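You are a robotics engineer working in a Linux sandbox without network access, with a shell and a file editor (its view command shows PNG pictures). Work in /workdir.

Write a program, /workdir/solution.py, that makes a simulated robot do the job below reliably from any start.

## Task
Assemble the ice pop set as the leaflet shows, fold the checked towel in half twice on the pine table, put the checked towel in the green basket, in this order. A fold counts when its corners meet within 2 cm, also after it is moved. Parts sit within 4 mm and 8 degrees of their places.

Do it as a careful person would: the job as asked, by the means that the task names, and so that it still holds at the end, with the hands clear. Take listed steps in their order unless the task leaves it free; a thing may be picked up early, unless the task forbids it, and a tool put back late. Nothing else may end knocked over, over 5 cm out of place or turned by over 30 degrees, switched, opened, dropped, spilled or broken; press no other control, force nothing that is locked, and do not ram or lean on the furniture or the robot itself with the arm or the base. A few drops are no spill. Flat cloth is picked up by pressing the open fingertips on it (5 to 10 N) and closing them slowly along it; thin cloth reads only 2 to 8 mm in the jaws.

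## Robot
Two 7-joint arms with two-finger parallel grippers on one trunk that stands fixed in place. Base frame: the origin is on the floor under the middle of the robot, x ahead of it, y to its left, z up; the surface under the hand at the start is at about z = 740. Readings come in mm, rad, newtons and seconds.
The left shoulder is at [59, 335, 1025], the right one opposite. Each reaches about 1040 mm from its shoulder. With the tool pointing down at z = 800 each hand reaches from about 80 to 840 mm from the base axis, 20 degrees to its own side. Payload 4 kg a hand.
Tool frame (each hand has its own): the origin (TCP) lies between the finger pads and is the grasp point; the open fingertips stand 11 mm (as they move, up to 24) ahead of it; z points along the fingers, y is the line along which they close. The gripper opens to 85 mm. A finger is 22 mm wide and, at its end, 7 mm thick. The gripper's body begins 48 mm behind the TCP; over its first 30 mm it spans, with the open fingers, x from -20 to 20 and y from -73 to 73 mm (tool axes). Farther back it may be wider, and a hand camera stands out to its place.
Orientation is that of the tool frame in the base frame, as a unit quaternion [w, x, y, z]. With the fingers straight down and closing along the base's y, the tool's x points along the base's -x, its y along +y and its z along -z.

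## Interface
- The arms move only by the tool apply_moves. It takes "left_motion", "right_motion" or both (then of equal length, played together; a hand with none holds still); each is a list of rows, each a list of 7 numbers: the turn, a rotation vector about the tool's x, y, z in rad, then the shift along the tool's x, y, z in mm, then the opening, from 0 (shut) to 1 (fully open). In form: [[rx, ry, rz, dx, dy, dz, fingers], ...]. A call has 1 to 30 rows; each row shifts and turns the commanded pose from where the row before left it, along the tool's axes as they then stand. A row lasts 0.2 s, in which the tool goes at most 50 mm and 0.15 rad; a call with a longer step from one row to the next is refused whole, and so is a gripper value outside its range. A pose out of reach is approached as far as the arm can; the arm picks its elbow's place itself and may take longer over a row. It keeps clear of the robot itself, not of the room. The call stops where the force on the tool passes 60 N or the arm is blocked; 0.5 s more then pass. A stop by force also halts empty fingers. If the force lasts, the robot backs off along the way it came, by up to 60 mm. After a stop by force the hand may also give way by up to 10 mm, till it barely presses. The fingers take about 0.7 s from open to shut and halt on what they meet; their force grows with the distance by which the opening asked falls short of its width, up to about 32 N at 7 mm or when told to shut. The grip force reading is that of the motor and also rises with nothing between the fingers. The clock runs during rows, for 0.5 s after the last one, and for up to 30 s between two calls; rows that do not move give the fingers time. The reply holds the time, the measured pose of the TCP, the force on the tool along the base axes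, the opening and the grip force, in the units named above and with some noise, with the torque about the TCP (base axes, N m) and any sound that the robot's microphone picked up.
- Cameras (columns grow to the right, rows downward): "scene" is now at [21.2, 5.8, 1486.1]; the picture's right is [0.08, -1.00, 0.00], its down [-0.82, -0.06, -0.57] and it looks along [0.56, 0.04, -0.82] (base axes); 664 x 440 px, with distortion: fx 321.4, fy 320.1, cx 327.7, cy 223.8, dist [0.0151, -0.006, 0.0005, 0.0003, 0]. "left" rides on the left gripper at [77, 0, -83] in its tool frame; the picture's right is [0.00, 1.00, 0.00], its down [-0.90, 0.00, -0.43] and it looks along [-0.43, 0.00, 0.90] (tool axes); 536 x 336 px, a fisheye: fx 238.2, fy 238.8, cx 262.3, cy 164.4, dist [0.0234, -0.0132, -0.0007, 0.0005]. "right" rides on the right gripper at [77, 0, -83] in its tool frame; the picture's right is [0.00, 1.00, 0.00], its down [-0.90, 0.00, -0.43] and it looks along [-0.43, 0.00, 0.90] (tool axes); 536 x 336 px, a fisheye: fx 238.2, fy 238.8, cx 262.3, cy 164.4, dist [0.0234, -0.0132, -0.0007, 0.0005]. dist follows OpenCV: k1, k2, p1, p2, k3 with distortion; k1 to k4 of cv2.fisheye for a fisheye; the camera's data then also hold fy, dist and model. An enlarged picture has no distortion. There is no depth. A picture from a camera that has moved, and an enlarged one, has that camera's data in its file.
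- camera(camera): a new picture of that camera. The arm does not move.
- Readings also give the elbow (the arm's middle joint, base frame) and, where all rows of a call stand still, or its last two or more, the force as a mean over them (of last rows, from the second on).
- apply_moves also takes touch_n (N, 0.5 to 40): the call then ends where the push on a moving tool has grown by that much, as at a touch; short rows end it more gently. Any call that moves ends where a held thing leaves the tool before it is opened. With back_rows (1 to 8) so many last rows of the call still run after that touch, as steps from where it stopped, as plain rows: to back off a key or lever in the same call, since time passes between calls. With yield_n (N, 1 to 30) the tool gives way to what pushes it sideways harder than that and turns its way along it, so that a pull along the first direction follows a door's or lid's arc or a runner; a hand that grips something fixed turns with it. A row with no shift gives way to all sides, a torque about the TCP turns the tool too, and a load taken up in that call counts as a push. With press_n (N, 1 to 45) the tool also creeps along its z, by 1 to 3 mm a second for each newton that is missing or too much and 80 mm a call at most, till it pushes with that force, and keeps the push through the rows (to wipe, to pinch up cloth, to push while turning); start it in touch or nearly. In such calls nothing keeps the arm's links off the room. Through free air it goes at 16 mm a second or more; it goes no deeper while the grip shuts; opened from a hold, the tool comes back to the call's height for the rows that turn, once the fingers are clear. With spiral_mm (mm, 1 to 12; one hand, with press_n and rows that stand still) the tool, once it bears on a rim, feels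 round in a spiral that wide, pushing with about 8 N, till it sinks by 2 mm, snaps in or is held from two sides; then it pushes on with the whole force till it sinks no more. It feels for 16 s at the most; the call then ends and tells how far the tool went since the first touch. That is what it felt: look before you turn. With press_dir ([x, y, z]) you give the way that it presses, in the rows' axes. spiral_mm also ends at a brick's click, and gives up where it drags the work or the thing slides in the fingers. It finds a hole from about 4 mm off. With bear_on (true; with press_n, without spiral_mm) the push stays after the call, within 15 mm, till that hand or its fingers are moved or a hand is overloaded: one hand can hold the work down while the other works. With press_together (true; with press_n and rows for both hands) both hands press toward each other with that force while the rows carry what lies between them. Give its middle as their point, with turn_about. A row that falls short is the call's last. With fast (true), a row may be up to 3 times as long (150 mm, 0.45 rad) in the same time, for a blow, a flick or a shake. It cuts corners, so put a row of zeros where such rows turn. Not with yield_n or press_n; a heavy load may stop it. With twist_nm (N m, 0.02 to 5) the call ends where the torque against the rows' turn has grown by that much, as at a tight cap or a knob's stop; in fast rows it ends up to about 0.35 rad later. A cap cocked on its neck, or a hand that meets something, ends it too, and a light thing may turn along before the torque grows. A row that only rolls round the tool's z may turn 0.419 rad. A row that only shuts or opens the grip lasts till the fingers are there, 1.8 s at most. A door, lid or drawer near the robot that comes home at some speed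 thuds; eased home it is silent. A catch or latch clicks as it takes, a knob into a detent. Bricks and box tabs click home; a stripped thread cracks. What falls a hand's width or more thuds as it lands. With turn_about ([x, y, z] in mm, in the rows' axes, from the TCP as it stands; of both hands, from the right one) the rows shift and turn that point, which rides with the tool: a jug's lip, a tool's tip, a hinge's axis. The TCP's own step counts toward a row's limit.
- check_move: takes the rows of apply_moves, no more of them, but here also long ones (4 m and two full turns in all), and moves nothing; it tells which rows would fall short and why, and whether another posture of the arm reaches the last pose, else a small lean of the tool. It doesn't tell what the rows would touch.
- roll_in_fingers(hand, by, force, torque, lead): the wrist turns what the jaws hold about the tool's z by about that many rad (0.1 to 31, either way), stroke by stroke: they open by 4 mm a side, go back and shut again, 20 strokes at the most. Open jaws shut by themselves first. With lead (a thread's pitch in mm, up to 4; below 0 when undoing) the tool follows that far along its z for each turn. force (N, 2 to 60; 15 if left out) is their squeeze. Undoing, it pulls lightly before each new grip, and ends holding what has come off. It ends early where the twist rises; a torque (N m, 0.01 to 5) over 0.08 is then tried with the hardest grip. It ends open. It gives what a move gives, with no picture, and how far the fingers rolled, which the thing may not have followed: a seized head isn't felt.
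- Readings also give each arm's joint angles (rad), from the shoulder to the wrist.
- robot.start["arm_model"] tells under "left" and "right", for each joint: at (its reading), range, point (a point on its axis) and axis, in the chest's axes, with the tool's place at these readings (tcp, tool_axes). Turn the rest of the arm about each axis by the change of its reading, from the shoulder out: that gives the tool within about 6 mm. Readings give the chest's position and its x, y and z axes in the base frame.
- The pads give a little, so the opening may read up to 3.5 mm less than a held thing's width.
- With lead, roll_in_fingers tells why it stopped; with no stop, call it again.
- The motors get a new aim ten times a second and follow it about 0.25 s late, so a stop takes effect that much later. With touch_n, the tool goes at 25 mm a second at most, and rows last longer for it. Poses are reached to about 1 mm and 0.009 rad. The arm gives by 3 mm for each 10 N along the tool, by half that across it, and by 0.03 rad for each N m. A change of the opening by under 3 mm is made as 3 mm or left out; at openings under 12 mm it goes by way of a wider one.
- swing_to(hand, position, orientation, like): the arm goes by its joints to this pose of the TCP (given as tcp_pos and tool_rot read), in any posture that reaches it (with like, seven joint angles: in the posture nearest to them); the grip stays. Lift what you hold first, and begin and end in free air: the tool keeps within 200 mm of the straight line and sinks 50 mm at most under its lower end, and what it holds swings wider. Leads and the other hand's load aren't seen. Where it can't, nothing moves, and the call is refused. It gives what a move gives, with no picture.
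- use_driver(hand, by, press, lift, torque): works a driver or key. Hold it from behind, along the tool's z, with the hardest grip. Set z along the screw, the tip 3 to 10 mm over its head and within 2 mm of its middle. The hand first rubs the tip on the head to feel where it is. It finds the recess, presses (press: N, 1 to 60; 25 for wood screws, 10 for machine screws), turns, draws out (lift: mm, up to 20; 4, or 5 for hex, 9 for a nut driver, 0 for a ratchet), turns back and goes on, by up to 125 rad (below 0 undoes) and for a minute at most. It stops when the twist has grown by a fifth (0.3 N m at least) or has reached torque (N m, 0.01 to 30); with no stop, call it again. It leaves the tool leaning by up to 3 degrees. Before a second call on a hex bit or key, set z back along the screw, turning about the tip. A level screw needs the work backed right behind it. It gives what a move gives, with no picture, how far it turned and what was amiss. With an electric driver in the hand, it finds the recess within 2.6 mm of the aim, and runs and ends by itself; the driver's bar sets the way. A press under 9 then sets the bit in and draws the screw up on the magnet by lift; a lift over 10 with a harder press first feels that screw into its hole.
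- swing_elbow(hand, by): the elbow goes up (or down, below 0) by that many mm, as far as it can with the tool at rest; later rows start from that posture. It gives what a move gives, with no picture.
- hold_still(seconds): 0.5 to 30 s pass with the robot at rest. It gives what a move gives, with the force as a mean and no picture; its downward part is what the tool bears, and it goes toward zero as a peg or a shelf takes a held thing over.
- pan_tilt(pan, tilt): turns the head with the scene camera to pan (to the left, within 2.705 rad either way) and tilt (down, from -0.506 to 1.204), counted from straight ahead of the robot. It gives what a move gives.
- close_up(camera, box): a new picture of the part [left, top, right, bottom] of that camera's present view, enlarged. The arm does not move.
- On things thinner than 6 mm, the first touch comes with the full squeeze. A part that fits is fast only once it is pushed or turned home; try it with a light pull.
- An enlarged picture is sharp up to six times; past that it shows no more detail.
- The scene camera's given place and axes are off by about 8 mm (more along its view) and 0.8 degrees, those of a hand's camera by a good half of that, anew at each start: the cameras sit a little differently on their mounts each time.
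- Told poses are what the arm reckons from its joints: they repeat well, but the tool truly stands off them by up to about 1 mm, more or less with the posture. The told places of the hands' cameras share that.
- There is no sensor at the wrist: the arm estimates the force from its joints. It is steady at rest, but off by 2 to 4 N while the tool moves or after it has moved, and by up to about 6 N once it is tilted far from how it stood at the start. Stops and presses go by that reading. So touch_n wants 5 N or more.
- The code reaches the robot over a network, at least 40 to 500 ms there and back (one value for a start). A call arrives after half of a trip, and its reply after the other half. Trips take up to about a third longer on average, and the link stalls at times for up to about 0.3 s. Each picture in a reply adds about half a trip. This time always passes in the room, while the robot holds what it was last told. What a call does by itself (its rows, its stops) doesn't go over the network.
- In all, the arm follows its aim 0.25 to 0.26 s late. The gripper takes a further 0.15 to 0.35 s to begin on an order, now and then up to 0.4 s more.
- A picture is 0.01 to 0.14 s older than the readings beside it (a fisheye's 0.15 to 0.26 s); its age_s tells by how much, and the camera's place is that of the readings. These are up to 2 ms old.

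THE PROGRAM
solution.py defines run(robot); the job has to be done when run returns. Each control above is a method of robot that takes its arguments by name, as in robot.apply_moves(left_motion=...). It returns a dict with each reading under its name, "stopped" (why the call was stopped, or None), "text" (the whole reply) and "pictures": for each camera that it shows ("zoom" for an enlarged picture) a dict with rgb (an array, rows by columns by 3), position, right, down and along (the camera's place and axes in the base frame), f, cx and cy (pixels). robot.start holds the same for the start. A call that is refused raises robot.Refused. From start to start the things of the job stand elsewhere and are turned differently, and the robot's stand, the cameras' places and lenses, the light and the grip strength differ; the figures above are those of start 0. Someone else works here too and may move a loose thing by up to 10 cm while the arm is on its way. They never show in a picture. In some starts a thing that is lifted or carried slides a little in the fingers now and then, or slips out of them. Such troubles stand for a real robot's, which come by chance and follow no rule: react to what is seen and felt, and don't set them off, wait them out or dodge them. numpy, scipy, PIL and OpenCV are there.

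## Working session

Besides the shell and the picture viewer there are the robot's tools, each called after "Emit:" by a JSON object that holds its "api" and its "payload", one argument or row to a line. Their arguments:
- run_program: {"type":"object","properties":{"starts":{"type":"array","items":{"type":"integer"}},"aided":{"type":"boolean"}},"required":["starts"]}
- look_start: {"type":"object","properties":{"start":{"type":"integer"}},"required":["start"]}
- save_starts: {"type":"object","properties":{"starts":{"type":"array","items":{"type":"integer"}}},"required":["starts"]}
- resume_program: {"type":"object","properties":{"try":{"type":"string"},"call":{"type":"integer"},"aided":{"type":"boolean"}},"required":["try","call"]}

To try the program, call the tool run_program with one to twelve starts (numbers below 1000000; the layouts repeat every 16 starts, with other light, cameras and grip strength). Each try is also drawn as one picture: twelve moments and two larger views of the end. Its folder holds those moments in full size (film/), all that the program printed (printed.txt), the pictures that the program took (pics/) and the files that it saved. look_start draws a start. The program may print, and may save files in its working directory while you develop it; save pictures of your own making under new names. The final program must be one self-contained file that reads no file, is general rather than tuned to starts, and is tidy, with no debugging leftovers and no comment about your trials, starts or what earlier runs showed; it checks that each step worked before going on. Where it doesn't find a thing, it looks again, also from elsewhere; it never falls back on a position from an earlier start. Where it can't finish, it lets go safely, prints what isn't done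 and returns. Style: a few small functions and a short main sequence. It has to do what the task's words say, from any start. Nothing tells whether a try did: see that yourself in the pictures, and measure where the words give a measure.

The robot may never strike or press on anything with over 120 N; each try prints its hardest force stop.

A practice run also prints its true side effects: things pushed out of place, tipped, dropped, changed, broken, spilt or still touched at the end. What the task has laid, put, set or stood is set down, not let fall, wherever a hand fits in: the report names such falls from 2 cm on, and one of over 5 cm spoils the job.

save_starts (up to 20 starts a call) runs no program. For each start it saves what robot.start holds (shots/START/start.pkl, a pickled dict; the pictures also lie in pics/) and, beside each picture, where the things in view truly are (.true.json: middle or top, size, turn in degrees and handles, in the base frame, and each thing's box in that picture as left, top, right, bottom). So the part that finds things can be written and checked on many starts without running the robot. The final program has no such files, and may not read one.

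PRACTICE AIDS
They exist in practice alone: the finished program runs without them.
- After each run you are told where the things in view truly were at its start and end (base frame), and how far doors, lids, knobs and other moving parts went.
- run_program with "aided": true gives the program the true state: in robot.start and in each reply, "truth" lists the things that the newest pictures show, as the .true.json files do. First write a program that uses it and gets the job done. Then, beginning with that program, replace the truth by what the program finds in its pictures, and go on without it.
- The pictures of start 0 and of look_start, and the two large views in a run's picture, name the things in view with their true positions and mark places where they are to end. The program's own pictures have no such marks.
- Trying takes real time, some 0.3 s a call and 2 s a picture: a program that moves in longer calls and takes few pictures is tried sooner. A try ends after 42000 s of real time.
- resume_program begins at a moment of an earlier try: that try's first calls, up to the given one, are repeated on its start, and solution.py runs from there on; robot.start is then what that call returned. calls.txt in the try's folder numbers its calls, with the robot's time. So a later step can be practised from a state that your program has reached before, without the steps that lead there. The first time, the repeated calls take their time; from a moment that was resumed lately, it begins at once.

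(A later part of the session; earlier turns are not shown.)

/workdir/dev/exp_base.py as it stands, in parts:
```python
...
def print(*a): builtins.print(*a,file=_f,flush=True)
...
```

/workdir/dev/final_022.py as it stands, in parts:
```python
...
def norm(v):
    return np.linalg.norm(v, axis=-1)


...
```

Emit:
{"api": "run_program", "payload": {
  "starts": [124,125,126,127,128,129,130,131,132,133,134,135],
  "aided": false
}}

```text
start 124: the program ran to its end; ended at 494 s after 412 calls; force stops 0; side effects: none; picture: runs/022_start124/film.png
truly, at the start (base frame, mm): ice pop rack middle [306.0, 298.0, 765.0], turned -88.0 degrees; ice pop mold middle [421.0, 338.0, 790.0], turned 21.0 degrees; red pop stick middle [572.0, 289.0, 798.0], turned -90.0 degrees; ice pop mold middle [489.0, 431.0, 790.0], turned 101.0 degrees; orange pop stick middle [498.0, 290.0, 769.0], turned -154.0 degrees; ice pop mold middle [550.0, 207.0, 790.0], turned -163.0 degrees; green pop stick middle [634.0, 385.0, 784.0], turned -127.0 degrees; ice pop mold middle [366.0, 400.0, 773.0], turned -75.0 degrees; purple pop stick middle [628.0, 254.0, 784.0], turned -78.0 degrees; small yellow funnel middle [396.0, 208.0, 772.0], turned 78.0 degrees; checked towel middle [421.0, -100.0, 741.0], its own corners [[259.0, 141.0, 741.0], [275.0, -349.0, 744.0], [582.0, -344.0, 741.0], [573.0, 149.0, 741.0]], 98% lying open; pine table top [660.0, 505.0, 740.0], turned 90.0 degrees; towel basket top [847.0, -78.0, 744.0], turned -114.0 degrees; drying board middle [500.0, 320.0, 771.0], turned -90.0 degrees; white clothespin middle [430.0, 545.0, 748.0], turned -87.0 degrees; green clothespin middle [370.0, 545.0, 748.0], turned -95.0 degrees
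truly, at the end (base frame, mm): ice pop rack middle [307.0, 300.0, 765.0], turned -87.0 degrees; ice pop mold middle [314.0, 258.0, 788.0], turned -35.0 degrees; red pop stick middle [308.0, 396.0, 818.0], turned -125.0 degrees; ice pop mold middle [313.0, 305.0, 788.0], turned 153.0 degrees; orange pop stick middle [310.0, 351.0, 818.0], turned -101.0 degrees; ice pop mold middle [310.0, 351.0, 788.0], turned -154.0 degrees; green pop stick middle [313.0, 305.0, 818.0], turned 175.0 degrees; ice pop mold middle [308.0, 396.0, 788.0], turned -49.0 degrees; purple pop stick middle [314.0, 259.0, 818.0], turned -129.0 degrees; small yellow funnel middle [317.0, 207.0, 774.0], turned 39.0 degrees; checked towel middle [852.0, -70.0, 747.0], its own corners [[735.0, -150.0, 745.0], [737.0, -142.0, 752.0], [740.0, -150.0, 748.0], [734.0, -147.0, 746.0]], 27% lying open; pine table top [660.0, 505.0, 740.0], turned 90.0 degrees; towel basket top [847.0, -78.0, 744.0], turned -114.0 degrees; green clothespin middle [370.0, 545.0, 748.0], turned -95.0 degrees; white clothespin middle [430.0, 545.0, 748.0], turned -87.0 degrees; red clothespin middle [310.0, 545.0, 748.0], turned -84.0 degrees
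The set is assembled and the folded towel lies in the basket.

start 125: the program ran to its end; ended at 498 s after 396 calls; force stops 0; side effects: none; picture: runs/022_start125/film.png
truly, at the start (base frame, mm): ice pop rack middle [319.0, 228.0, 765.0], turned 97.0 degrees; ice pop mold middle [636.0, 155.0, 780.0], turned -162.0 degrees; red pop stick middle [470.0, 138.0, 784.0], turned 71.0 degrees; ice pop mold middle [434.0, 212.0, 790.0], turned 114.0 degrees; orange pop stick middle [641.0, 259.0, 784.0], turned -93.0 degrees; ice pop mold middle [567.0, 417.0, 781.0], turned -3.0 degrees; green pop stick middle [418.0, 389.0, 759.0], turned 161.0 degrees; ice pop mold middle [415.0, 76.0, 757.0], turned 88.0 degrees; purple pop stick middle [612.0, 322.0, 784.0], turned 63.0 degrees; small yellow funnel middle [413.0, 287.0, 776.0], turned -45.0 degrees; checked towel middle [425.0, -176.0, 741.0], its own corners [[252.0, 58.0, 741.0], [291.0, -431.0, 744.0], [597.0, -412.0, 741.0], [566.0, 80.0, 741.0]], 98% lying open; pine table top [660.0, 455.0, 740.0], turned 90.0 degrees; towel basket top [801.0, -102.0, 744.0], turned -80.0 degrees; blue tub middle [555.0, 496.0, 762.0], turned -90.0 degrees; white clothespin middle [430.0, 495.0, 748.0], turned -87.0 degrees; drying board middle [489.0, 266.0, 771.0], turned -91.0 degrees
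truly, at the end (base frame, mm): ice pop rack middle [319.0, 228.0, 765.0], turned 97.0 degrees; ice pop mold middle [319.0, 178.0, 788.0], turned -117.0 degrees; red pop stick middle [324.0, 132.0, 818.0], turned 69.0 degrees; ice pop mold middle [325.0, 132.0, 788.0], turned 113.0 degrees; orange pop stick middle [320.0, 178.0, 818.0], turned -87.0 degrees; ice pop mold middle [314.0, 224.0, 788.0], turned 5.0 degrees; green pop stick middle [314.0, 223.0, 818.0], turned -24.0 degrees; ice pop mold middle [308.0, 269.0, 788.0], turned 74.0 degrees; purple pop stick middle [308.0, 269.0, 818.0], turned -6.0 degrees; small yellow funnel middle [302.0, 318.0, 774.0], turned -50.0 degrees; checked towel middle [801.0, -95.0, 747.0], its own corners [[752.0, -226.0, 745.0], [745.0, -221.0, 752.0], [751.0, -228.0, 746.0], [747.0, -222.0, 746.0]], 27% lying open; pine table top [660.0, 455.0, 740.0], turned 90.0 degrees; towel basket top [801.0, -102.0, 744.0], turned -80.0 degrees; green clothespin middle [370.0, 495.0, 748.0], turned -95.0 degrees; white clothespin middle [430.0, 495.0, 748.0], turned -87.0 degrees; red clothespin middle [310.0, 495.0, 748.0], turned -84.0 degrees
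The set is assembled and the folded towel lies in the basket.

start 126: the program ran to its end; ended at 477 s after 397 calls; force stops 0; side effects: none; picture: runs/022_start126/film.png
truly, at the start (base frame, mm): ice pop rack middle [382.0, 342.0, 765.0], turned -80.0 degrees; ice pop mold middle [495.0, 436.0, 790.0], turned 50.0 degrees; red pop stick middle [548.0, 308.0, 769.0], turned 157.0 degrees; ice pop mold middle [736.0, 290.0, 780.0], turned 147.0 degrees; orange pop stick middle [691.0, 430.0, 784.0], turned -84.0 degrees; ice pop mold middle [489.0, 345.0, 790.0], turned 76.0 degrees; green pop stick middle [679.0, 215.0, 784.0], turned 169.0 degrees; ice pop mold middle [540.0, 166.0, 780.0], turned -55.0 degrees; purple pop stick middle [616.0, 428.0, 798.0], turned -5.0 degrees; small yellow funnel middle [482.0, 258.0, 776.0], turned -90.0 degrees; checked towel middle [482.0, -157.0, 741.0], its own corners [[343.0, 98.0, 741.0], [314.0, -391.0, 744.0], [620.0, -415.0, 741.0], [657.0, 77.0, 741.0]], 98% lying open; pine table top [710.0, 505.0, 740.0], turned 90.0 degrees; towel basket top [779.0, -96.0, 744.0], turned -94.0 degrees; white clothespin middle [480.0, 545.0, 748.0], turned -87.0 degrees; green clothespin middle [420.0, 545.0, 748.0], turned -95.0 degrees; blue tub middle [605.0, 545.0, 762.0], turned -90.0 degrees
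truly, at the end (base frame, mm): ice pop rack middle [382.0, 342.0, 765.0], turned -80.0 degrees; ice pop mold middle [379.0, 393.0, 788.0], turned 60.0 degrees; red pop stick middle [371.0, 438.0, 818.0], turned 45.0 degrees; ice pop mold middle [372.0, 438.0, 788.0], turned 65.0 degrees; orange pop stick middle [379.0, 393.0, 818.0], turned -82.0 degrees; ice pop mold middle [387.0, 347.0, 788.0], turned 85.0 degrees; green pop stick middle [387.0, 347.0, 818.0], turned 178.0 degrees; ice pop mold middle [395.0, 301.0, 788.0], turned -53.0 degrees; purple pop stick middle [394.0, 302.0, 818.0], turned -3.0 degrees; small yellow funnel middle [404.0, 253.0, 774.0], turned 158.0 degrees; checked towel middle [785.0, -93.0, 747.0], its own corners [[704.0, -209.0, 745.0], [701.0, -202.0, 752.0], [709.0, -212.0, 746.0], [703.0, -204.0, 746.0]], 26% lying open; pine table top [710.0, 505.0, 740.0], turned 90.0 degrees; towel basket top [779.0, -97.0, 744.0], turned -94.0 degrees; red clothespin middle [360.0, 545.0, 748.0], turned -84.0 degrees; green clothespin middle [420.0, 545.0, 748.0], turned -95.0 degrees; white clothespin middle [480.0, 545.0, 748.0], turned -87.0 degrees
The set is assembled and the folded towel lies in the basket.

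start 127: the program ran to its end; ended at 548 s after 423 calls; force stops 0; side effects: none; picture: runs/022_start127/film.png
truly, at the start (base frame, mm): ice pop rack middle [414.0, 252.0, 765.0], turned -112.0 degrees; ice pop mold middle [690.0, 59.0, 780.0], turned 100.0 degrees; red pop stick middle [538.0, 172.0, 769.0], turned 100.0 degrees; ice pop mold middle [745.0, 178.0, 780.0], turned -146.0 degrees; orange pop stick middle [656.0, 140.0, 769.0], turned 176.0 degrees; ice pop mold middle [599.0, 159.0, 790.0], turned -134.0 degrees; green pop stick middle [586.0, 84.0, 784.0], turned -149.0 degrees; ice pop mold middle [467.0, 67.0, 780.0], turned -4.0 degrees; purple pop stick middle [736.0, 350.0, 784.0], turned 109.0 degrees; small yellow funnel middle [540.0, 291.0, 776.0], turned -47.0 degrees; checked towel middle [511.0, -223.0, 741.0], its own corners [[355.0, 22.0, 741.0], [359.0, -468.0, 744.0], [666.0, -470.0, 741.0], [669.0, 23.0, 741.0]], 96% lying open; pine table top [760.0, 405.0, 740.0], turned 90.0 degrees; towel basket top [930.0, -151.0, 744.0], turned -67.0 degrees; drying board middle [600.0, 220.0, 771.0], turned -90.0 degrees; white clothespin middle [530.0, 445.0, 748.0], turned -87.0 degrees; green clothespin middle [470.0, 445.0, 748.0], turned -95.0 degrees
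truly, at the end (base frame, mm): ice pop rack middle [412.0, 254.0, 765.0], turned -112.0 degrees; ice pop mold middle [436.0, 299.0, 788.0], turned 129.0 degrees; red pop stick middle [453.0, 341.0, 818.0], turned 12.0 degrees; ice pop mold middle [453.0, 341.0, 788.0], turned -102.0 degrees; orange pop stick middle [436.0, 299.0, 818.0], turned -7.0 degrees; ice pop mold middle [419.0, 257.0, 788.0], turned -134.0 degrees; green pop stick middle [418.0, 257.0, 818.0], turned -149.0 degrees; ice pop mold middle [401.0, 213.0, 788.0], turned -6.0 degrees; purple pop stick middle [401.0, 213.0, 818.0], turned 123.0 degrees; small yellow funnel middle [383.0, 166.0, 774.0], turned 162.0 degrees; checked towel middle [931.0, -154.0, 748.0], its own corners [[919.0, -295.0, 745.0], [911.0, -289.0, 753.0], [919.0, -295.0, 746.0], [916.0, -292.0, 746.0]], 26% lying open; pine table top [760.0, 405.0, 740.0], turned 90.0 degrees; towel basket top [930.0, -151.0, 744.0], turned -67.0 degrees; red clothespin middle [410.0, 445.0, 748.0], turned -84.0 degrees; green clothespin middle [470.0, 445.0, 748.0], turned -95.0 degrees; white clothespin middle [530.0, 445.0, 748.0], turned -87.0 degrees
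The set is assembled and the folded towel lies in the basket.

start 128: the program ran to its end; ended at 608 s after 395 calls; force stops 0; side effects: none; picture: runs/022_start128/film.png
truly, at the start (base frame, mm): ice pop rack middle [349.0, 328.0, 765.0], turned -87.0 degrees; ice pop mold middle [440.0, 379.0, 790.0], turned 166.0 degrees; red pop stick middle [599.0, 382.0, 784.0], turned -156.0 degrees; ice pop mold middle [541.0, 519.0, 781.0], turned 151.0 degrees; orange pop stick middle [619.0, 504.0, 784.0], turned -91.0 degrees; ice pop mold middle [565.0, 309.0, 790.0], turned -104.0 degrees; green pop stick middle [642.0, 214.0, 784.0], turned 94.0 degrees; ice pop mold middle [572.0, 192.0, 756.0], turned 174.0 degrees; purple pop stick middle [404.0, 508.0, 784.0], turned -136.0 degrees; small yellow funnel middle [485.0, 279.0, 776.0], turned -14.0 degrees; checked towel middle [419.0, -76.0, 741.0], its own corners [[246.0, 158.0, 741.0], [285.0, -331.0, 744.0], [591.0, -312.0, 741.0], [560.0, 180.0, 741.0]], 98% lying open; pine table top [660.0, 555.0, 740.0], turned 90.0 degrees; towel basket top [848.0, 31.0, 744.0], turned -93.0 degrees; drying board middle [500.0, 370.0, 771.0], turned -90.0 degrees; white clothespin middle [430.0, 595.0, 748.0], turned -87.0 degrees; green clothespin middle [370.0, 595.0, 748.0], turned -95.0 degrees
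truly, at the end (base frame, mm): ice pop rack middle [349.0, 328.0, 765.0], turned -87.0 degrees; ice pop mold middle [357.0, 287.0, 788.0], turned 131.0 degrees; red pop stick middle [350.0, 424.0, 818.0], turned -101.0 degrees; ice pop mold middle [352.0, 378.0, 788.0], turned -45.0 degrees; orange pop stick middle [352.0, 379.0, 818.0], turned -119.0 degrees; ice pop mold middle [355.0, 333.0, 788.0], turned -117.0 degrees; green pop stick middle [354.0, 333.0, 818.0], turned 44.0 degrees; ice pop mold middle [350.0, 424.0, 788.0], turned 135.0 degrees; purple pop stick middle [356.0, 286.0, 818.0], turned -134.0 degrees; small yellow funnel middle [360.0, 236.0, 774.0], turned 33.0 degrees; checked towel middle [854.0, 38.0, 748.0], its own corners [[774.0, -77.0, 745.0], [786.0, -78.0, 754.0], [778.0, -81.0, 747.0], [773.0, -77.0, 747.0]], 26% lying open; pine table top [660.0, 555.0, 740.0], turned 90.0 degrees; towel basket top [848.0, 30.0, 744.0], turned -93.0 degrees; green clothespin middle [370.0, 595.0, 748.0], turned -95.0 degrees; white clothespin middle [430.0, 595.0, 748.0], turned -87.0 degrees; red clothespin middle [310.0, 595.0, 748.0], turned -84.0 degrees
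The set is assembled and the folded towel lies in the basket.

start 129: the program ran to its end; ended at 526 s after 394 calls; force stops 0; side effects: none; picture: runs/022_start129/film.png
truly, at the start (base frame, mm): ice pop rack middle [307.0, 303.0, 765.0], turned -87.0 degrees; ice pop mold middle [440.0, 407.0, 780.0], turned -75.0 degrees; red pop stick middle [627.0, 205.0, 784.0], turned 101.0 degrees; ice pop mold middle [498.0, 361.0, 790.0], turned 28.0 degrees; orange pop stick middle [438.0, 292.0, 769.0], turned -46.0 degrees; ice pop mold middle [558.0, 265.0, 790.0], turned -58.0 degrees; green pop stick middle [640.0, 114.0, 784.0], turned 66.0 degrees; ice pop mold middle [379.0, 116.0, 780.0], turned 138.0 degrees; purple pop stick middle [600.0, 392.0, 784.0], turned 140.0 degrees; small yellow funnel middle [550.0, 136.0, 772.0], turned 109.0 degrees; checked towel middle [417.0, -188.0, 741.0], its own corners [[248.0, 49.0, 741.0], [278.0, -441.0, 744.0], [585.0, -427.0, 741.0], [563.0, 65.0, 741.0]], 98% lying open; pine table top [660.0, 455.0, 740.0], turned 90.0 degrees; towel basket top [812.0, -161.0, 744.0], turned -98.0 degrees; drying board middle [500.0, 270.0, 771.0], turned -90.0 degrees; blue tub middle [555.0, 495.0, 762.0], turned -90.0 degrees; white clothespin middle [430.0, 495.0, 748.0], turned -87.0 degrees
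truly, at the end (base frame, mm): ice pop rack middle [307.0, 306.0, 765.0], turned -87.0 degrees; ice pop mold middle [308.0, 403.0, 788.0], turned -65.0 degrees; red pop stick middle [308.0, 403.0, 818.0], turned 73.0 degrees; ice pop mold middle [310.0, 357.0, 788.0], turned 38.0 degrees; orange pop stick middle [310.0, 357.0, 818.0], turned 15.0 degrees; ice pop mold middle [313.0, 311.0, 788.0], turned -20.0 degrees; green pop stick middle [313.0, 311.0, 818.0], turned -59.0 degrees; ice pop mold middle [315.0, 264.0, 788.0], turned 81.0 degrees; purple pop stick middle [314.0, 265.0, 818.0], turned 90.0 degrees; small yellow funnel middle [317.0, 214.0, 774.0], turned -9.0 degrees; checked towel middle [815.0, -154.0, 748.0], its own corners [[726.0, -263.0, 745.0], [723.0, -256.0, 752.0], [731.0, -268.0, 748.0], [724.0, -257.0, 746.0]], 26% lying open; pine table top [660.0, 455.0, 740.0], turned 90.0 degrees; towel basket top [812.0, -161.0, 744.0], turned -98.0 degrees; green clothespin middle [370.0, 495.0, 748.0], turned -95.0 degrees; white clothespin middle [430.0, 495.0, 748.0], turned -87.0 degrees; red clothespin middle [310.0, 495.0, 748.0], turned -84.0 degrees
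The set is assembled and the folded towel lies in the basket.

start 130: the program ran to its end; ended at 726 s after 433 calls; force stops 0; side effects: none; picture: runs/022_start130/film.png
truly, at the start (base frame, mm): ice pop rack middle [406.0, 126.0, 765.0], turned -92.0 degrees; ice pop mold middle [750.0, 244.0, 780.0], turned 81.0 degrees; red pop stick middle [552.0, 25.0, 784.0], turned -161.0 degrees; ice pop mold middle [781.0, 120.0, 780.0], turned -37.0 degrees; orange pop stick middle [730.0, 179.0, 784.0], turned 86.0 degrees; ice pop mold middle [572.0, 168.0, 790.0], turned -124.0 degrees; green pop stick middle [605.0, 90.0, 769.0], turned -130.0 degrees; ice pop mold middle [719.0, -17.0, 780.0], turned -30.0 degrees; purple pop stick middle [592.0, 237.0, 769.0], turned 83.0 degrees; small yellow funnel middle [501.0, 329.0, 766.0], turned -177.0 degrees; checked towel middle [524.0, -266.0, 741.0], its own corners [[373.0, -18.0, 741.0], [367.0, -508.0, 744.0], [674.0, -517.0, 741.0], [688.0, -24.0, 741.0]], 99% lying open; pine table top [760.0, 355.0, 740.0], turned 90.0 degrees; towel basket top [948.0, -230.0, 744.0], turned -115.0 degrees; drying board middle [600.0, 170.0, 771.0], turned -90.0 degrees; green clothespin middle [470.0, 395.0, 748.0], turned -95.0 degrees; white clothespin middle [530.0, 395.0, 748.0], turned -87.0 degrees
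truly, at the end (base frame, mm): ice pop rack middle [407.0, 126.0, 765.0], turned -93.0 degrees; ice pop mold middle [414.0, 130.0, 788.0], turned 88.0 degrees; red pop stick middle [418.0, 223.0, 818.0], turned -157.0 degrees; ice pop mold middle [419.0, 223.0, 788.0], turned 27.0 degrees; orange pop stick middle [416.0, 177.0, 818.0], turned 128.0 degrees; ice pop mold middle [411.0, 85.0, 788.0], turned -129.0 degrees; green pop stick middle [414.0, 130.0, 818.0], turned 116.0 degrees; ice pop mold middle [416.0, 177.0, 788.0], turned 41.0 degrees; purple pop stick middle [410.0, 84.0, 818.0], turned 139.0 degrees; small yellow funnel middle [408.0, 35.0, 774.0], turned 37.0 degrees; checked towel middle [951.0, -225.0, 747.0], its own corners [[834.0, -302.0, 745.0], [831.0, -294.0, 753.0], [832.0, -303.0, 746.0], [832.0, -297.0, 746.0]], 27% lying open; pine table top [760.0, 355.0, 740.0], turned 90.0 degrees; towel basket top [948.0, -230.0, 744.0], turned -115.0 degrees; red clothespin middle [410.0, 395.0, 748.0], turned -84.0 degrees; green clothespin middle [470.0, 395.0, 748.0], turned -95.0 degrees; white clothespin middle [530.0, 395.0, 748.0], turned -87.0 degrees
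Looking again: the mold part does not sit right
Looking again: the orange part does not sit right
The set is assembled and the folded towel lies in the basket.

start 131: the program ran to its end; ended at 576 s after 395 calls; force stops 0; side effects: none; picture: runs/022_start131/film.png
truly, at the start (base frame, mm): ice pop rack middle [265.0, 203.0, 765.0], turned -91.0 degrees; ice pop mold middle [610.0, 232.0, 780.0], turned -69.0 degrees; red pop stick middle [386.0, 233.0, 769.0], turned -73.0 degrees; ice pop mold middle [460.0, 287.0, 790.0], turned 135.0 degrees; orange pop stick middle [584.0, 325.0, 784.0], turned 105.0 degrees; ice pop mold middle [378.0, 27.0, 780.0], turned 172.0 degrees; green pop stick middle [498.0, 216.0, 769.0], turned -84.0 degrees; ice pop mold middle [356.0, 365.0, 780.0], turned 13.0 degrees; purple pop stick middle [578.0, 137.0, 784.0], turned 82.0 degrees; small yellow funnel middle [371.0, 303.0, 776.0], turned -7.0 degrees; checked towel middle [376.0, -237.0, 741.0], its own corners [[225.0, 11.0, 741.0], [218.0, -479.0, 744.0], [526.0, -488.0, 741.0], [540.0, 5.0, 741.0]], 98% lying open; pine table top [610.0, 405.0, 740.0], turned 90.0 degrees; towel basket top [719.0, -199.0, 744.0], turned -92.0 degrees; drying board middle [450.0, 220.0, 771.0], turned -90.0 degrees; blue tub middle [505.0, 445.0, 762.0], turned -90.0 degrees; white clothespin middle [380.0, 445.0, 748.0], turned -87.0 degrees
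truly, at the end (base frame, mm): ice pop rack middle [265.0, 205.0, 765.0], turned -91.0 degrees; ice pop mold middle [270.0, 209.0, 788.0], turned 149.0 degrees; red pop stick middle [273.0, 301.0, 818.0], turned 17.0 degrees; ice pop mold middle [273.0, 255.0, 788.0], turned -167.0 degrees; orange pop stick middle [272.0, 255.0, 818.0], turned 51.0 degrees; ice pop mold middle [269.0, 163.0, 788.0], turned 96.0 degrees; green pop stick middle [271.0, 209.0, 818.0], turned -55.0 degrees; ice pop mold middle [274.0, 301.0, 788.0], turned 3.0 degrees; purple pop stick middle [270.0, 163.0, 818.0], turned 13.0 degrees; small yellow funnel middle [269.0, 113.0, 774.0], turned -85.0 degrees; checked towel middle [723.0, -199.0, 747.0], its own corners [[647.0, -322.0, 745.0], [644.0, -307.0, 753.0], [649.0, -314.0, 748.0], [647.0, -321.0, 747.0]], 26% lying open; pine table top [610.0, 405.0, 740.0], turned 90.0 degrees; towel basket top [719.0, -199.0, 744.0], turned -92.0 degrees; white clothespin middle [380.0, 445.0, 748.0], turned -87.0 degrees; green clothespin middle [320.0, 445.0, 748.0], turned -95.0 degrees; blue tub middle [505.0, 445.0, 762.0], turned -90.0 degrees
The set is assembled and the folded towel lies in the basket.

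start 132: the program ran to its end; ended at 517 s after 402 calls; force stops 0; side effects: none; picture: runs/022_start132/film.png
truly, at the start (base frame, mm): ice pop rack middle [359.0, 257.0, 765.0], turned -74.0 degrees; ice pop mold middle [476.0, 132.0, 790.0], turned 108.0 degrees; red pop stick middle [622.0, 189.0, 798.0], turned -90.0 degrees; ice pop mold middle [545.0, 140.0, 790.0], turned -105.0 degrees; orange pop stick middle [622.0, 313.0, 798.0], turned -90.0 degrees; ice pop mold middle [459.0, 251.0, 790.0], turned 4.0 degrees; green pop stick middle [684.0, 250.0, 784.0], turned -167.0 degrees; ice pop mold middle [651.0, 34.0, 780.0], turned -34.0 degrees; purple pop stick middle [694.0, 158.0, 784.0], turned 6.0 degrees; small yellow funnel middle [489.0, 313.0, 776.0], turned -21.0 degrees; checked towel middle [489.0, -232.0, 741.0], its own corners [[343.0, 19.0, 741.0], [327.0, -471.0, 744.0], [634.0, -486.0, 741.0], [657.0, 7.0, 741.0]], 97% lying open; pine table top [710.0, 405.0, 740.0], turned 90.0 degrees; towel basket top [849.0, -189.0, 744.0], turned -69.0 degrees; drying board middle [550.0, 220.0, 771.0], turned -90.0 degrees; blue tub middle [605.0, 445.0, 762.0], turned -90.0 degrees; white clothespin middle [480.0, 445.0, 748.0], turned -87.0 degrees
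truly, at the end (base frame, mm): ice pop rack middle [360.0, 258.0, 765.0], turned -74.0 degrees; ice pop mold middle [338.0, 353.0, 788.0], turned 12.0 degrees; red pop stick middle [338.0, 353.0, 818.0], turned -127.0 degrees; ice pop mold middle [352.0, 309.0, 788.0], turned 158.0 degrees; orange pop stick middle [351.0, 309.0, 818.0], turned -127.0 degrees; ice pop mold middle [364.0, 265.0, 788.0], turned 66.0 degrees; green pop stick middle [364.0, 264.0, 818.0], turned -152.0 degrees; ice pop mold middle [378.0, 220.0, 788.0], turned -33.0 degrees; purple pop stick middle [377.0, 220.0, 818.0], turned 5.0 degrees; small yellow funnel middle [391.0, 172.0, 774.0], turned -148.0 degrees; checked towel middle [850.0, -184.0, 747.0], its own corners [[829.0, -324.0, 745.0], [823.0, -319.0, 752.0], [831.0, -325.0, 746.0], [825.0, -321.0, 746.0]], 27% lying open; pine table top [710.0, 405.0, 740.0], turned 90.0 degrees; towel basket top [849.0, -189.0, 744.0], turned -69.0 degrees; red clothespin middle [360.0, 445.0, 748.0], turned -84.0 degrees; green clothespin middle [420.0, 445.0, 748.0], turned -95.0 degrees; white clothespin middle [480.0, 445.0, 748.0], turned -87.0 degrees
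The set is assembled and the folded towel lies in the basket.

start 133: the program ran to its end; ended at 734 s after 481 calls; force stops 0; side effects: none; picture: runs/022_start133/film.png
truly, at the start (base frame, mm): ice pop rack middle [314.0, 304.0, 765.0], turned -96.0 degrees; ice pop mold middle [686.0, 149.0, 780.0], turned 141.0 degrees; red pop stick middle [547.0, 361.0, 769.0], turned -20.0 degrees; ice pop mold middle [677.0, 417.0, 780.0], turned 156.0 degrees; orange pop stick middle [432.0, 294.0, 769.0], turned -25.0 degrees; ice pop mold middle [446.0, 413.0, 780.0], turned -53.0 degrees; green pop stick middle [400.0, 118.0, 784.0], turned -79.0 degrees; ice pop mold middle [670.0, 266.0, 780.0], turned -139.0 degrees; purple pop stick middle [477.0, 220.0, 769.0], turned 120.0 degrees; small yellow funnel middle [473.0, 130.0, 771.0], turned 45.0 degrees; checked towel middle [426.0, -206.0, 741.0], its own corners [[262.0, 34.0, 741.0], [282.0, -455.0, 744.0], [589.0, -449.0, 741.0], [577.0, 44.0, 741.0]], 98% lying open; pine table top [660.0, 455.0, 740.0], turned 90.0 degrees; towel basket top [766.0, -121.0, 744.0], turned -94.0 degrees; drying board middle [500.0, 270.0, 771.0], turned -90.0 degrees; blue tub middle [555.0, 495.0, 762.0], turned -90.0 degrees; white clothespin middle [430.0, 495.0, 748.0], turned -87.0 degrees
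truly, at the end (base frame, mm): ice pop rack middle [313.0, 306.0, 765.0], turned -96.0 degrees; ice pop mold middle [329.0, 402.0, 788.0], turned -9.0 degrees; red pop stick middle [328.0, 402.0, 818.0], turned -49.0 degrees; ice pop mold middle [324.0, 356.0, 788.0], turned 75.0 degrees; orange pop stick middle [324.0, 356.0, 818.0], turned 19.0 degrees; ice pop mold middle [314.0, 264.0, 788.0], turned -110.0 degrees; green pop stick middle [319.0, 311.0, 818.0], turned -138.0 degrees; ice pop mold middle [319.0, 310.0, 788.0], turned 161.0 degrees; purple pop stick middle [314.0, 265.0, 818.0], turned 98.0 degrees; small yellow funnel middle [309.0, 215.0, 774.0], turned -57.0 degrees; checked towel middle [771.0, -115.0, 747.0], its own corners [[689.0, -230.0, 745.0], [688.0, -226.0, 752.0], [694.0, -233.0, 747.0], [689.0, -227.0, 747.0]], 27% lying open; pine table top [660.0, 455.0, 740.0], turned 90.0 degrees; towel basket top [766.0, -121.0, 744.0], turned -94.0 degrees; green clothespin middle [370.0, 495.0, 748.0], turned -95.0 degrees; white clothespin middle [430.0, 495.0, 748.0], turned -87.0 degrees; red clothespin middle [310.0, 495.0, 748.0], turned -84.0 degrees
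Looking again: the left hand was stopped (stopped in row 5 (left hand): the held thing left the tool; the commanded pose is now the measured one)
Looking again: the part is not in the fingers
The set is assembled and the folded towel lies in the basket.

start 134: the program ran to its end; ended at 913 s after 524 calls; force stops 0; side effects: none; picture: runs/022_start134/film.png
truly, at the start (base frame, mm): ice pop rack middle [307.0, 282.0, 765.0], turned -89.0 degrees; ice pop mold middle [660.0, 431.0, 780.0], turned 47.0 degrees; red pop stick middle [400.0, 205.0, 784.0], turned 105.0 degrees; ice pop mold middle [637.0, 369.0, 780.0], turned 91.0 degrees; orange pop stick middle [541.0, 379.0, 769.0], turned -38.0 degrees; ice pop mold middle [423.0, 451.0, 790.0], turned 40.0 degrees; green pop stick middle [640.0, 244.0, 784.0], turned 37.0 degrees; ice pop mold middle [505.0, 160.0, 780.0], turned -37.0 degrees; purple pop stick middle [534.0, 296.0, 769.0], turned 155.0 degrees; small yellow funnel middle [441.0, 347.0, 776.0], turned 0.0 degrees; checked towel middle [437.0, -145.0, 741.0], its own corners [[284.0, 102.0, 741.0], [281.0, -388.0, 744.0], [588.0, -395.0, 741.0], [599.0, 98.0, 741.0]], 98% lying open; pine table top [660.0, 505.0, 740.0], turned 90.0 degrees; towel basket top [767.0, -122.0, 744.0], turned -98.0 degrees; drying board middle [498.0, 332.0, 771.0], turned -90.0 degrees; white clothespin middle [430.0, 545.0, 748.0], turned -87.0 degrees; green clothespin middle [370.0, 545.0, 748.0], turned -95.0 degrees
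truly, at the end (base frame, mm): ice pop rack middle [307.0, 283.0, 765.0], turned -89.0 degrees; ice pop mold middle [313.0, 287.0, 788.0], turned 119.0 degrees; red pop stick middle [313.0, 380.0, 818.0], turned 67.0 degrees; ice pop mold middle [315.0, 241.0, 788.0], turned 32.0 degrees; orange pop stick middle [313.0, 334.0, 818.0], turned -119.0 degrees; ice pop mold middle [313.0, 333.0, 788.0], turned 48.0 degrees; green pop stick middle [313.0, 288.0, 818.0], turned -16.0 degrees; ice pop mold middle [312.0, 380.0, 788.0], turned 14.0 degrees; purple pop stick middle [314.0, 241.0, 818.0], turned -89.0 degrees; small yellow funnel middle [315.0, 190.0, 774.0], turned -101.0 degrees; checked towel middle [770.0, -120.0, 748.0], its own corners [[681.0, -230.0, 745.0], [677.0, -219.0, 752.0], [683.0, -230.0, 747.0], [680.0, -228.0, 746.0]], 26% lying open; pine table top [660.0, 505.0, 740.0], turned 90.0 degrees; towel basket top [767.0, -122.0, 744.0], turned -98.0 degrees; green clothespin middle [370.0, 545.0, 748.0], turned -95.0 degrees; white clothespin middle [430.0, 545.0, 748.0], turned -87.0 degrees; red clothespin middle [310.0, 545.0, 748.0], turned -84.0 degrees
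Looking again: the left hand was stopped (stopped in row 11 (left hand): the held thing left the tool; the commanded pose is now the measured one)
Looking again: the left hand was stopped (stopped in row 5 (left hand): the held thing left the tool; the commanded pose is now the measured one)
The set is assembled and the folded towel lies in the basket.

start 135: the program ran to its end; ended at 531 s after 419 calls; force stops 0; side effects: none; picture: runs/022_start135/film.png
truly, at the start (base frame, mm): ice pop rack middle [326.0, 301.0, 765.0], turned -89.0 degrees; ice pop mold middle [448.0, 324.0, 790.0], turned 123.0 degrees; red pop stick middle [516.0, 288.0, 769.0], turned 1.0 degrees; ice pop mold middle [714.0, 410.0, 780.0], turned 112.0 degrees; orange pop stick middle [376.0, 406.0, 763.0], turned -118.0 degrees; ice pop mold middle [594.0, 150.0, 780.0], turned 157.0 degrees; green pop stick middle [543.0, 382.0, 769.0], turned -25.0 degrees; ice pop mold middle [423.0, 149.0, 780.0], turned -29.0 degrees; purple pop stick middle [636.0, 234.0, 784.0], turned -21.0 degrees; small yellow funnel middle [439.0, 231.0, 776.0], turned 69.0 degrees; checked towel middle [434.0, -133.0, 741.0], its own corners [[278.0, 112.0, 741.0], [282.0, -378.0, 744.0], [589.0, -381.0, 741.0], [593.0, 112.0, 741.0]], 98% lying open; pine table top [660.0, 505.0, 740.0], turned 90.0 degrees; towel basket top [817.0, -65.0, 744.0], turned -107.0 degrees; blue tub middle [555.0, 545.0, 762.0], turned -90.0 degrees; drying board middle [500.0, 320.0, 771.0], turned -90.0 degrees; white clothespin middle [430.0, 545.0, 748.0], turned -87.0 degrees
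truly, at the end (base frame, mm): ice pop rack middle [325.0, 302.0, 765.0], turned -89.0 degrees; ice pop mold middle [330.0, 353.0, 788.0], turned 123.0 degrees; red pop stick middle [330.0, 398.0, 818.0], turned 15.0 degrees; ice pop mold middle [330.0, 398.0, 788.0], turned 53.0 degrees; orange pop stick middle [330.0, 352.0, 818.0], turned -176.0 degrees; ice pop mold middle [331.0, 307.0, 788.0], turned -135.0 degrees; green pop stick middle [331.0, 306.0, 818.0], turned -34.0 degrees; ice pop mold middle [332.0, 261.0, 788.0], turned -82.0 degrees; purple pop stick middle [332.0, 260.0, 818.0], turned -73.0 degrees; small yellow funnel middle [332.0, 210.0, 774.0], turned 99.0 degrees; checked towel middle [822.0, -58.0, 748.0], its own corners [[717.0, -152.0, 745.0], [716.0, -144.0, 753.0], [723.0, -157.0, 748.0], [716.0, -148.0, 746.0]], 27% lying open; pine table top [660.0, 505.0, 740.0], turned 90.0 degrees; towel basket top [817.0, -65.0, 744.0], turned -107.0 degrees; green clothespin middle [370.0, 545.0, 748.0], turned -95.0 degrees; white clothespin middle [430.0, 545.0, 748.0], turned -87.0 degrees; red clothespin middle [310.0, 545.0, 748.0], turned -84.0 degrees
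The set is assembled and the folded towel lies in the basket.
```

```bash
cd /workdir && cat > dev/chk.py <<'EOF'
"""chk.py FILE : lines 'start | rack x y deg | 9 parts x y z (mold,red,mold,orange,mold,green,mold,purple,funnel) | 4 corners'"""
import sys,numpy as np,itertools
for l in open(sys.argv[1]):
    s,r,p,c=[np.array(a.split(),float) for a in l.split('|')]
    a=np.radians(r[2]); R=np.array([[np.cos(a),-np.sin(a)],[np.sin(a),np.cos(a)]])
    seats=np.array([[x,5.8] for x in(-96,-50,-4,42,92)])@R.T+r[:2]; p=p.reshape(9,2)
    molds=[np.linalg.norm(p[0:8:2]-q,axis=1).min() for q in seats[:4]]; rest=np.linalg.norm(p[[1,3,5,7,8]]-seats,axis=1)
    c=c.reshape(4,3); print(int(s[0]),'worst part offset %.1f'%max(*molds,*rest),'worst corner gap %.1f'%max(np.linalg.norm(u-v) for u,v in itertools.combinations(c,2)))
EOF
cat > dev/end022.txt <<'EOF'
124|307 300 -87|314 258 308 396 313 305 310 351 310 351 313 305 308 396 314 259 317 207|735 -150 745 737 -142 752 740 -150 748 734 -147 746
125|319 228 97|319 178 324 132 325 132 320 178 314 224 314 223 308 269 308 269 302 318|752 -226 745 745 -221 752 751 -228 746 747 -222 746
126|382 342 -80|379 393 371 438 372 438 379 393 387 347 387 347 395 301 394 302 404 253|704 -209 745 701 -202 752 709 -212 746 703 -204 746
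127|412 254 -112|436 299 453 341 453 341 436 299 419 257 418 257 401 213 401 213 383 166|919 -295 745 911 -289 753 919 -295 746 916 -292 746
128|349 328 -87|357 287 350 424 352 378 352 379 355 333 354 333 350 424 356 286 360 236|774 -77 745 786 -78 754 778 -81 747 773 -77 747
129|307 306 -87|308 403 308 403 310 357 310 357 313 311 313 311 315 264 314 265 317 214|726 -263 745 723 -256 752 731 -268 748 724 -257 746
130|407 126 -93|414 130 418 223 419 223 416 177 411 85 414 130 416 177 410 84 408 35|834 -302 745 831 -294 753 832 -303 746 832 -297 746
131|265 205 -91|270 209 273 301 273 255 272 255 269 163 271 209 274 301 270 163 269 113|647 -322 745 644 -307 753 649 -314 748 647 -321 747
132|360 258 -74|338 353 338 353 352 309 351 309 364 265 364 264 378 220 377 220 391 172|829 -324 745 823 -319 752 831 -325 746 825 -321 746
133|313 306 -96|329 402 328 402 324 356 324 356 314 264 319 311 319 310 314 265 309 215|689 -230 745 688 -226 752 694 -233 747 689 -227 747
134|307 283 -89|313 287 313 380 315 241 313 334 313 333 313 288 312 380 314 241 315 190|681 -230 745 677 -219 752 683 -230 747 680 -228 746
135|325 302 -89|330 353 330 398 330 398 330 352 331 307 331 306 332 261 332 260 332 210|717 -152 745 716 -144 753 723 -157 748 716 -148 746
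EOF
python3 dev/chk.py dev/end022.txt; python3 dev/rel.py 018 | cut -c1-200 | head -50; python3 - <<'EOF'
import cv2,numpy as np
T=[]
for s in range(124,136):
    a=cv2.imread(f'/workdir/runs/022_start{s}/film.png')[600:1000,20:620]; a=cv2.resize(a,None,fx=.72,fy=.72,interpolation=cv2.INTER_AREA); T.append(a)
import glob
print(sorted(glob.glob('/workdir/runs/022_start124/film/*')))
EOF
```

```text
124 worst part offset 1.6 worst corner gap 10.8
125 worst part offset 0.9 worst corner gap 11.1
126 worst part offset 1.1 worst corner gap 14.1
127 worst part offset 1.7 worst corner gap 12.8
128 worst part offset 1.1 worst corner gap 15.0
129 worst part offset 1.2 worst corner gap 15.0
130 worst part offset 1.9 worst corner gap 11.7
131 worst part offset 1.5 worst corner gap 17.3
132 worst part offset 1.6 worst corner gap 11.7
133 worst part offset 1.6 worst corner gap 10.5
134 worst part offset 2.1 worst corner gap 13.6
135 worst part offset 1.0 worst corner gap 15.6
96 53 #14 calibrate 0.32 | see_ -1,-3,6 (2,2,-2) | see_ -2,-1,14 | flat -4,-4,6 | B 0,-5,2 | see_ -4,-7,9 2,2,2 0,-5,2 [13] | see_ -4,-7,13 2,2,4 0,-5,5 [15] | flat -4,-7,10 2,2,7 0,-5,2 [13] | see_ -
97 18.4 first_survey swing l [ 429.   259.4 | see_ -1,-5,6 (2,1,-2) | see_ -3,-2,14 | flat -4,-5,7 | B -1,-5,1 | see_ -4,-7,9 2,2,1 -1,-5,1 [13] | see_ -3,-4,8 2,2,1 -1,-5,1 [10] | flat -3,-4,11 1,2,7
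98 58 #14 calibrate 0.24 | see_ 1,-4,7 (1,1,-2) | see_ 0,-1,14 | see_ -2,-3,5 | see_ -1,0,15 | flat -4,-4,4 | B 1,-3,2 | see_ -2,-2,8 3,5,2 1,-3,2 [10] | see_ -3,-1,12 3,5,3 0,-2,4 [12] | flat -3,-3,1
99 61 #14 calibrate 0.22 | see_ -5,-2,5 (3,1,-2) | see_ -5,-1,14 | flat -6,-4,6 | B -1,-4,1 | see_ -2,-3,8 5,4,2 -1,-4,1 [12] | see_ -2,-2,11 5,4,4 0,-4,3 [12] | flat -3,-4,11 4,2,7 -1,-5,3 [12] | see
100 50 #14 calibrate 0.33 | see_ -3,-5,5 (4,2,-2) | see_ -3,-2,13 | flat -3,-5,6 | B -3,-7,1 | see_ -6,-7,8 0,3,1 -3,-7,1 [14] | see_ -6,-7,9 0,3,1 -2,-7,2 [14] | flat -6,-8,11 0,2,9 -2,-7,3 [15] | se
103 58 #14 calibrate 0.23 | see_ -2,-5,6 (1,1,-2) | see_ -3,-2,15 | flat -4,-5,6 | B -4,-7,1 | see_ -7,-5,8 -2,4,1 -4,-7,1 [12] | see_ -8,-5,9 -2,4,1 -5,-7,1 [13] | flat -7,-6,10 -2,3,8 -4,-7,1 [14] |
104 57 #14 calibrate 0.23 | see_ -4,-4,6 (2,1,-2) | see_ -4,-1,14 | flat -6,-4,5 | B 1,-5,2 | see_ -4,-5,9 3,3,2 1,-5,2 [13] | see_ -4,-5,13 2,3,5 0,-5,5 [14] | flat -4,-6,10 2,2,8 1,-5,2 [12] | see_ 
106 59 #14 calibrate 0.24 | see_ 0,-3,6 (2,1,-2) | see_ -1,0,14 | flat -2,-3,6 | B -2,-4,1 | see_ -2,-4,9 1,3,1 -2,-4,1 [11] | see_ -2,-4,10 2,3,1 -1,-5,2 [12] | flat -3,-5,11 1,3,8 -2,-4,2 [12] | see
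108 57 #14 calibrate 0.27 | see_ -2,-3,6 (2,1,-2) | see_ -1,-1,15 | flat -6,-4,7 | B -2,-4,1 | see_ 1,-3,8 9,5,3 -2,-4,1 [14] | see_ 3,-4,12 9,5,4 -2,-4,3 [14] | flat 1,-6,11 8,3,7 -2,-5,2 [14] | see_
109 16.4 first_survey swing l [ 429.1  260.3 | see_ -1,-3,6 (2,1,-2) | see_ -2,0,14 | flat -4,-3,6 | B -1,-4,1 | see_ -2,-1,9 3,6,2 -1,-4,1 [11] | see_ -1,-1,8 4,6,1 -1,-4,1 [11] | flat -2,-2,10 3,5,7
110 61 #14 calibrate 0.26 | see_ -4,-2,6 (4,2,-2) | see_ -4,0,14 | flat -6,-4,7 | B 0,-4,2 | see_ -1,-5,8 7,3,3 0,-4,2 [12] | see_ -1,-3,12 7,4,5 0,-3,4 [13] | flat -1,-5,9 6,2,6 0,-4,1 [10] | see_ -1
111 61 #14 calibrate 0.19 | see_ 1,-3,6 (1,0,-2) | see_ 0,0,14 | flat -1,-4,4 | B -2,-4,1 | see_ -3,-5,9 -1,1,1 -2,-4,1 [11] | see_ -4,-4,14 -1,1,4 -2,-3,4 [15] | flat -4,-5,9 -2,0,9 -2,-3,0 [11] | se
['/workdir/runs/022_start124/film/00_0s.png', '/workdir/runs/022_start124/film/01_25s.png', '/workdir/runs/022_start124/film/02_44s.png', '/workdir/runs/022_start124/film/03_92s.png', '/workdir/runs/022_start124/film/04_117s.png', '/workdir/runs/022_start124/film/05_149s.png', '/workdir/runs/022_start124/film/06_178s.png', '/workdir/runs/022_start124/film/07_223s.png', '/workdir/runs/022_start124/film/08_277s.png', '/workdir/runs/022_start124/film/09_343s.png', '/workdir/runs/022_start124/film/10_404s.png', '/workdir/runs/022_start124/film/11_494s.png']
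```

View /workdir/runs/022_start134/film.png

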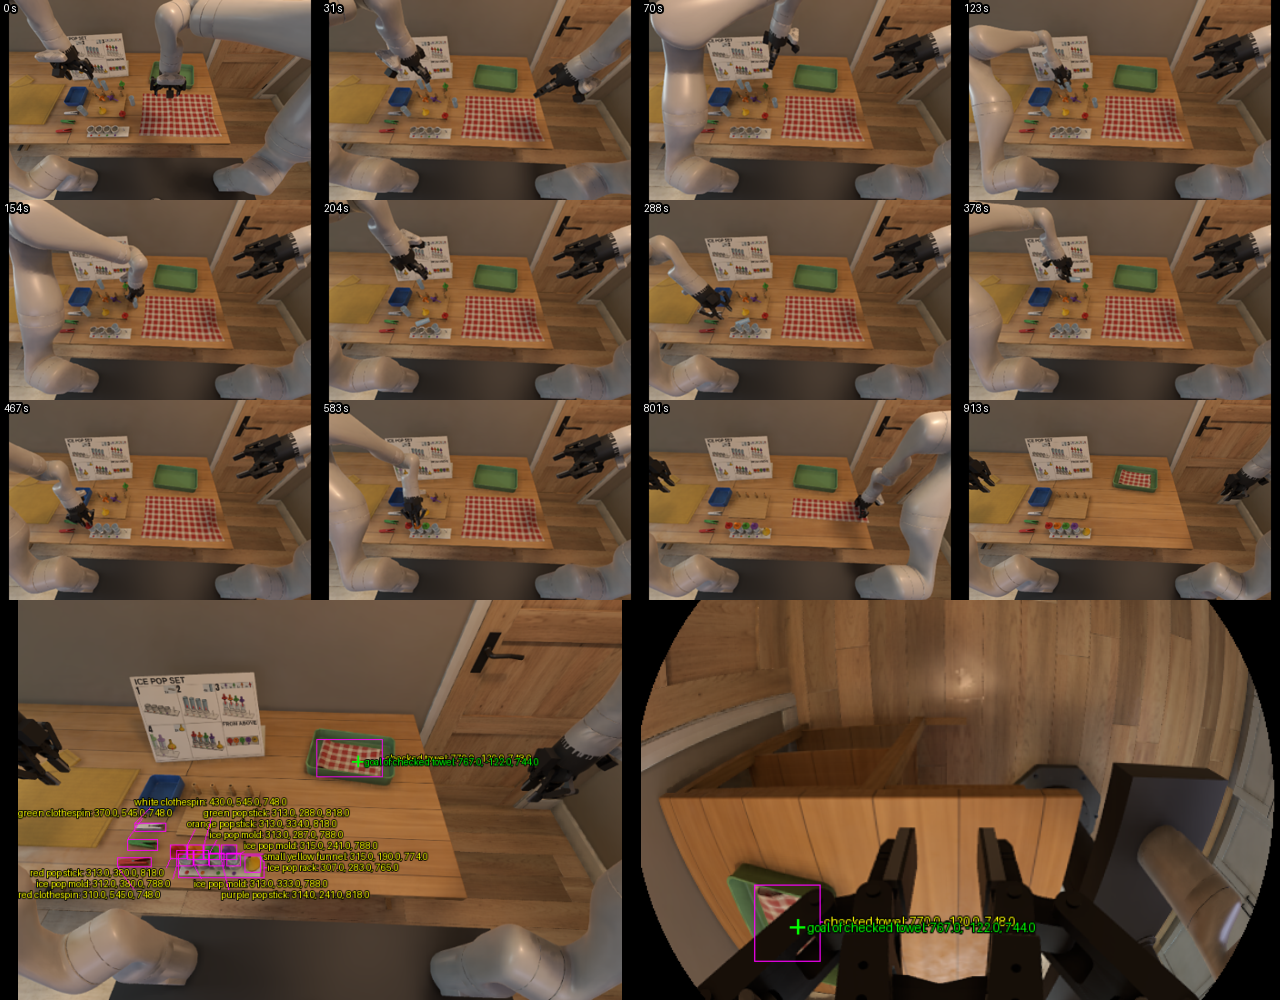

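```bash
cd /workdir && python3 - <<'EOF'
import cv2,numpy as np,glob
T=[]
for s in range(124,136):
    a=cv2.imread(sorted(glob.glob(f'/workdir/runs/022_start{s}/film/11_*'))[0]); h,w=a.shape[:2]
    a=cv2.resize(a[int(.2*h):int(.75*h),int(.15*w):int(.8*w)],(400,224),interpolation=cv2.INTER_AREA); cv2.putText(a,str(s),(3,14),0,.5,(0,255,255),1); T.append(a)
cv2.imwrite('pics/m.png',np.vstack([np.hstack(T[i:i+3]) for i in range(0,12,3)]))
EOF
```

```text
(no output)
```

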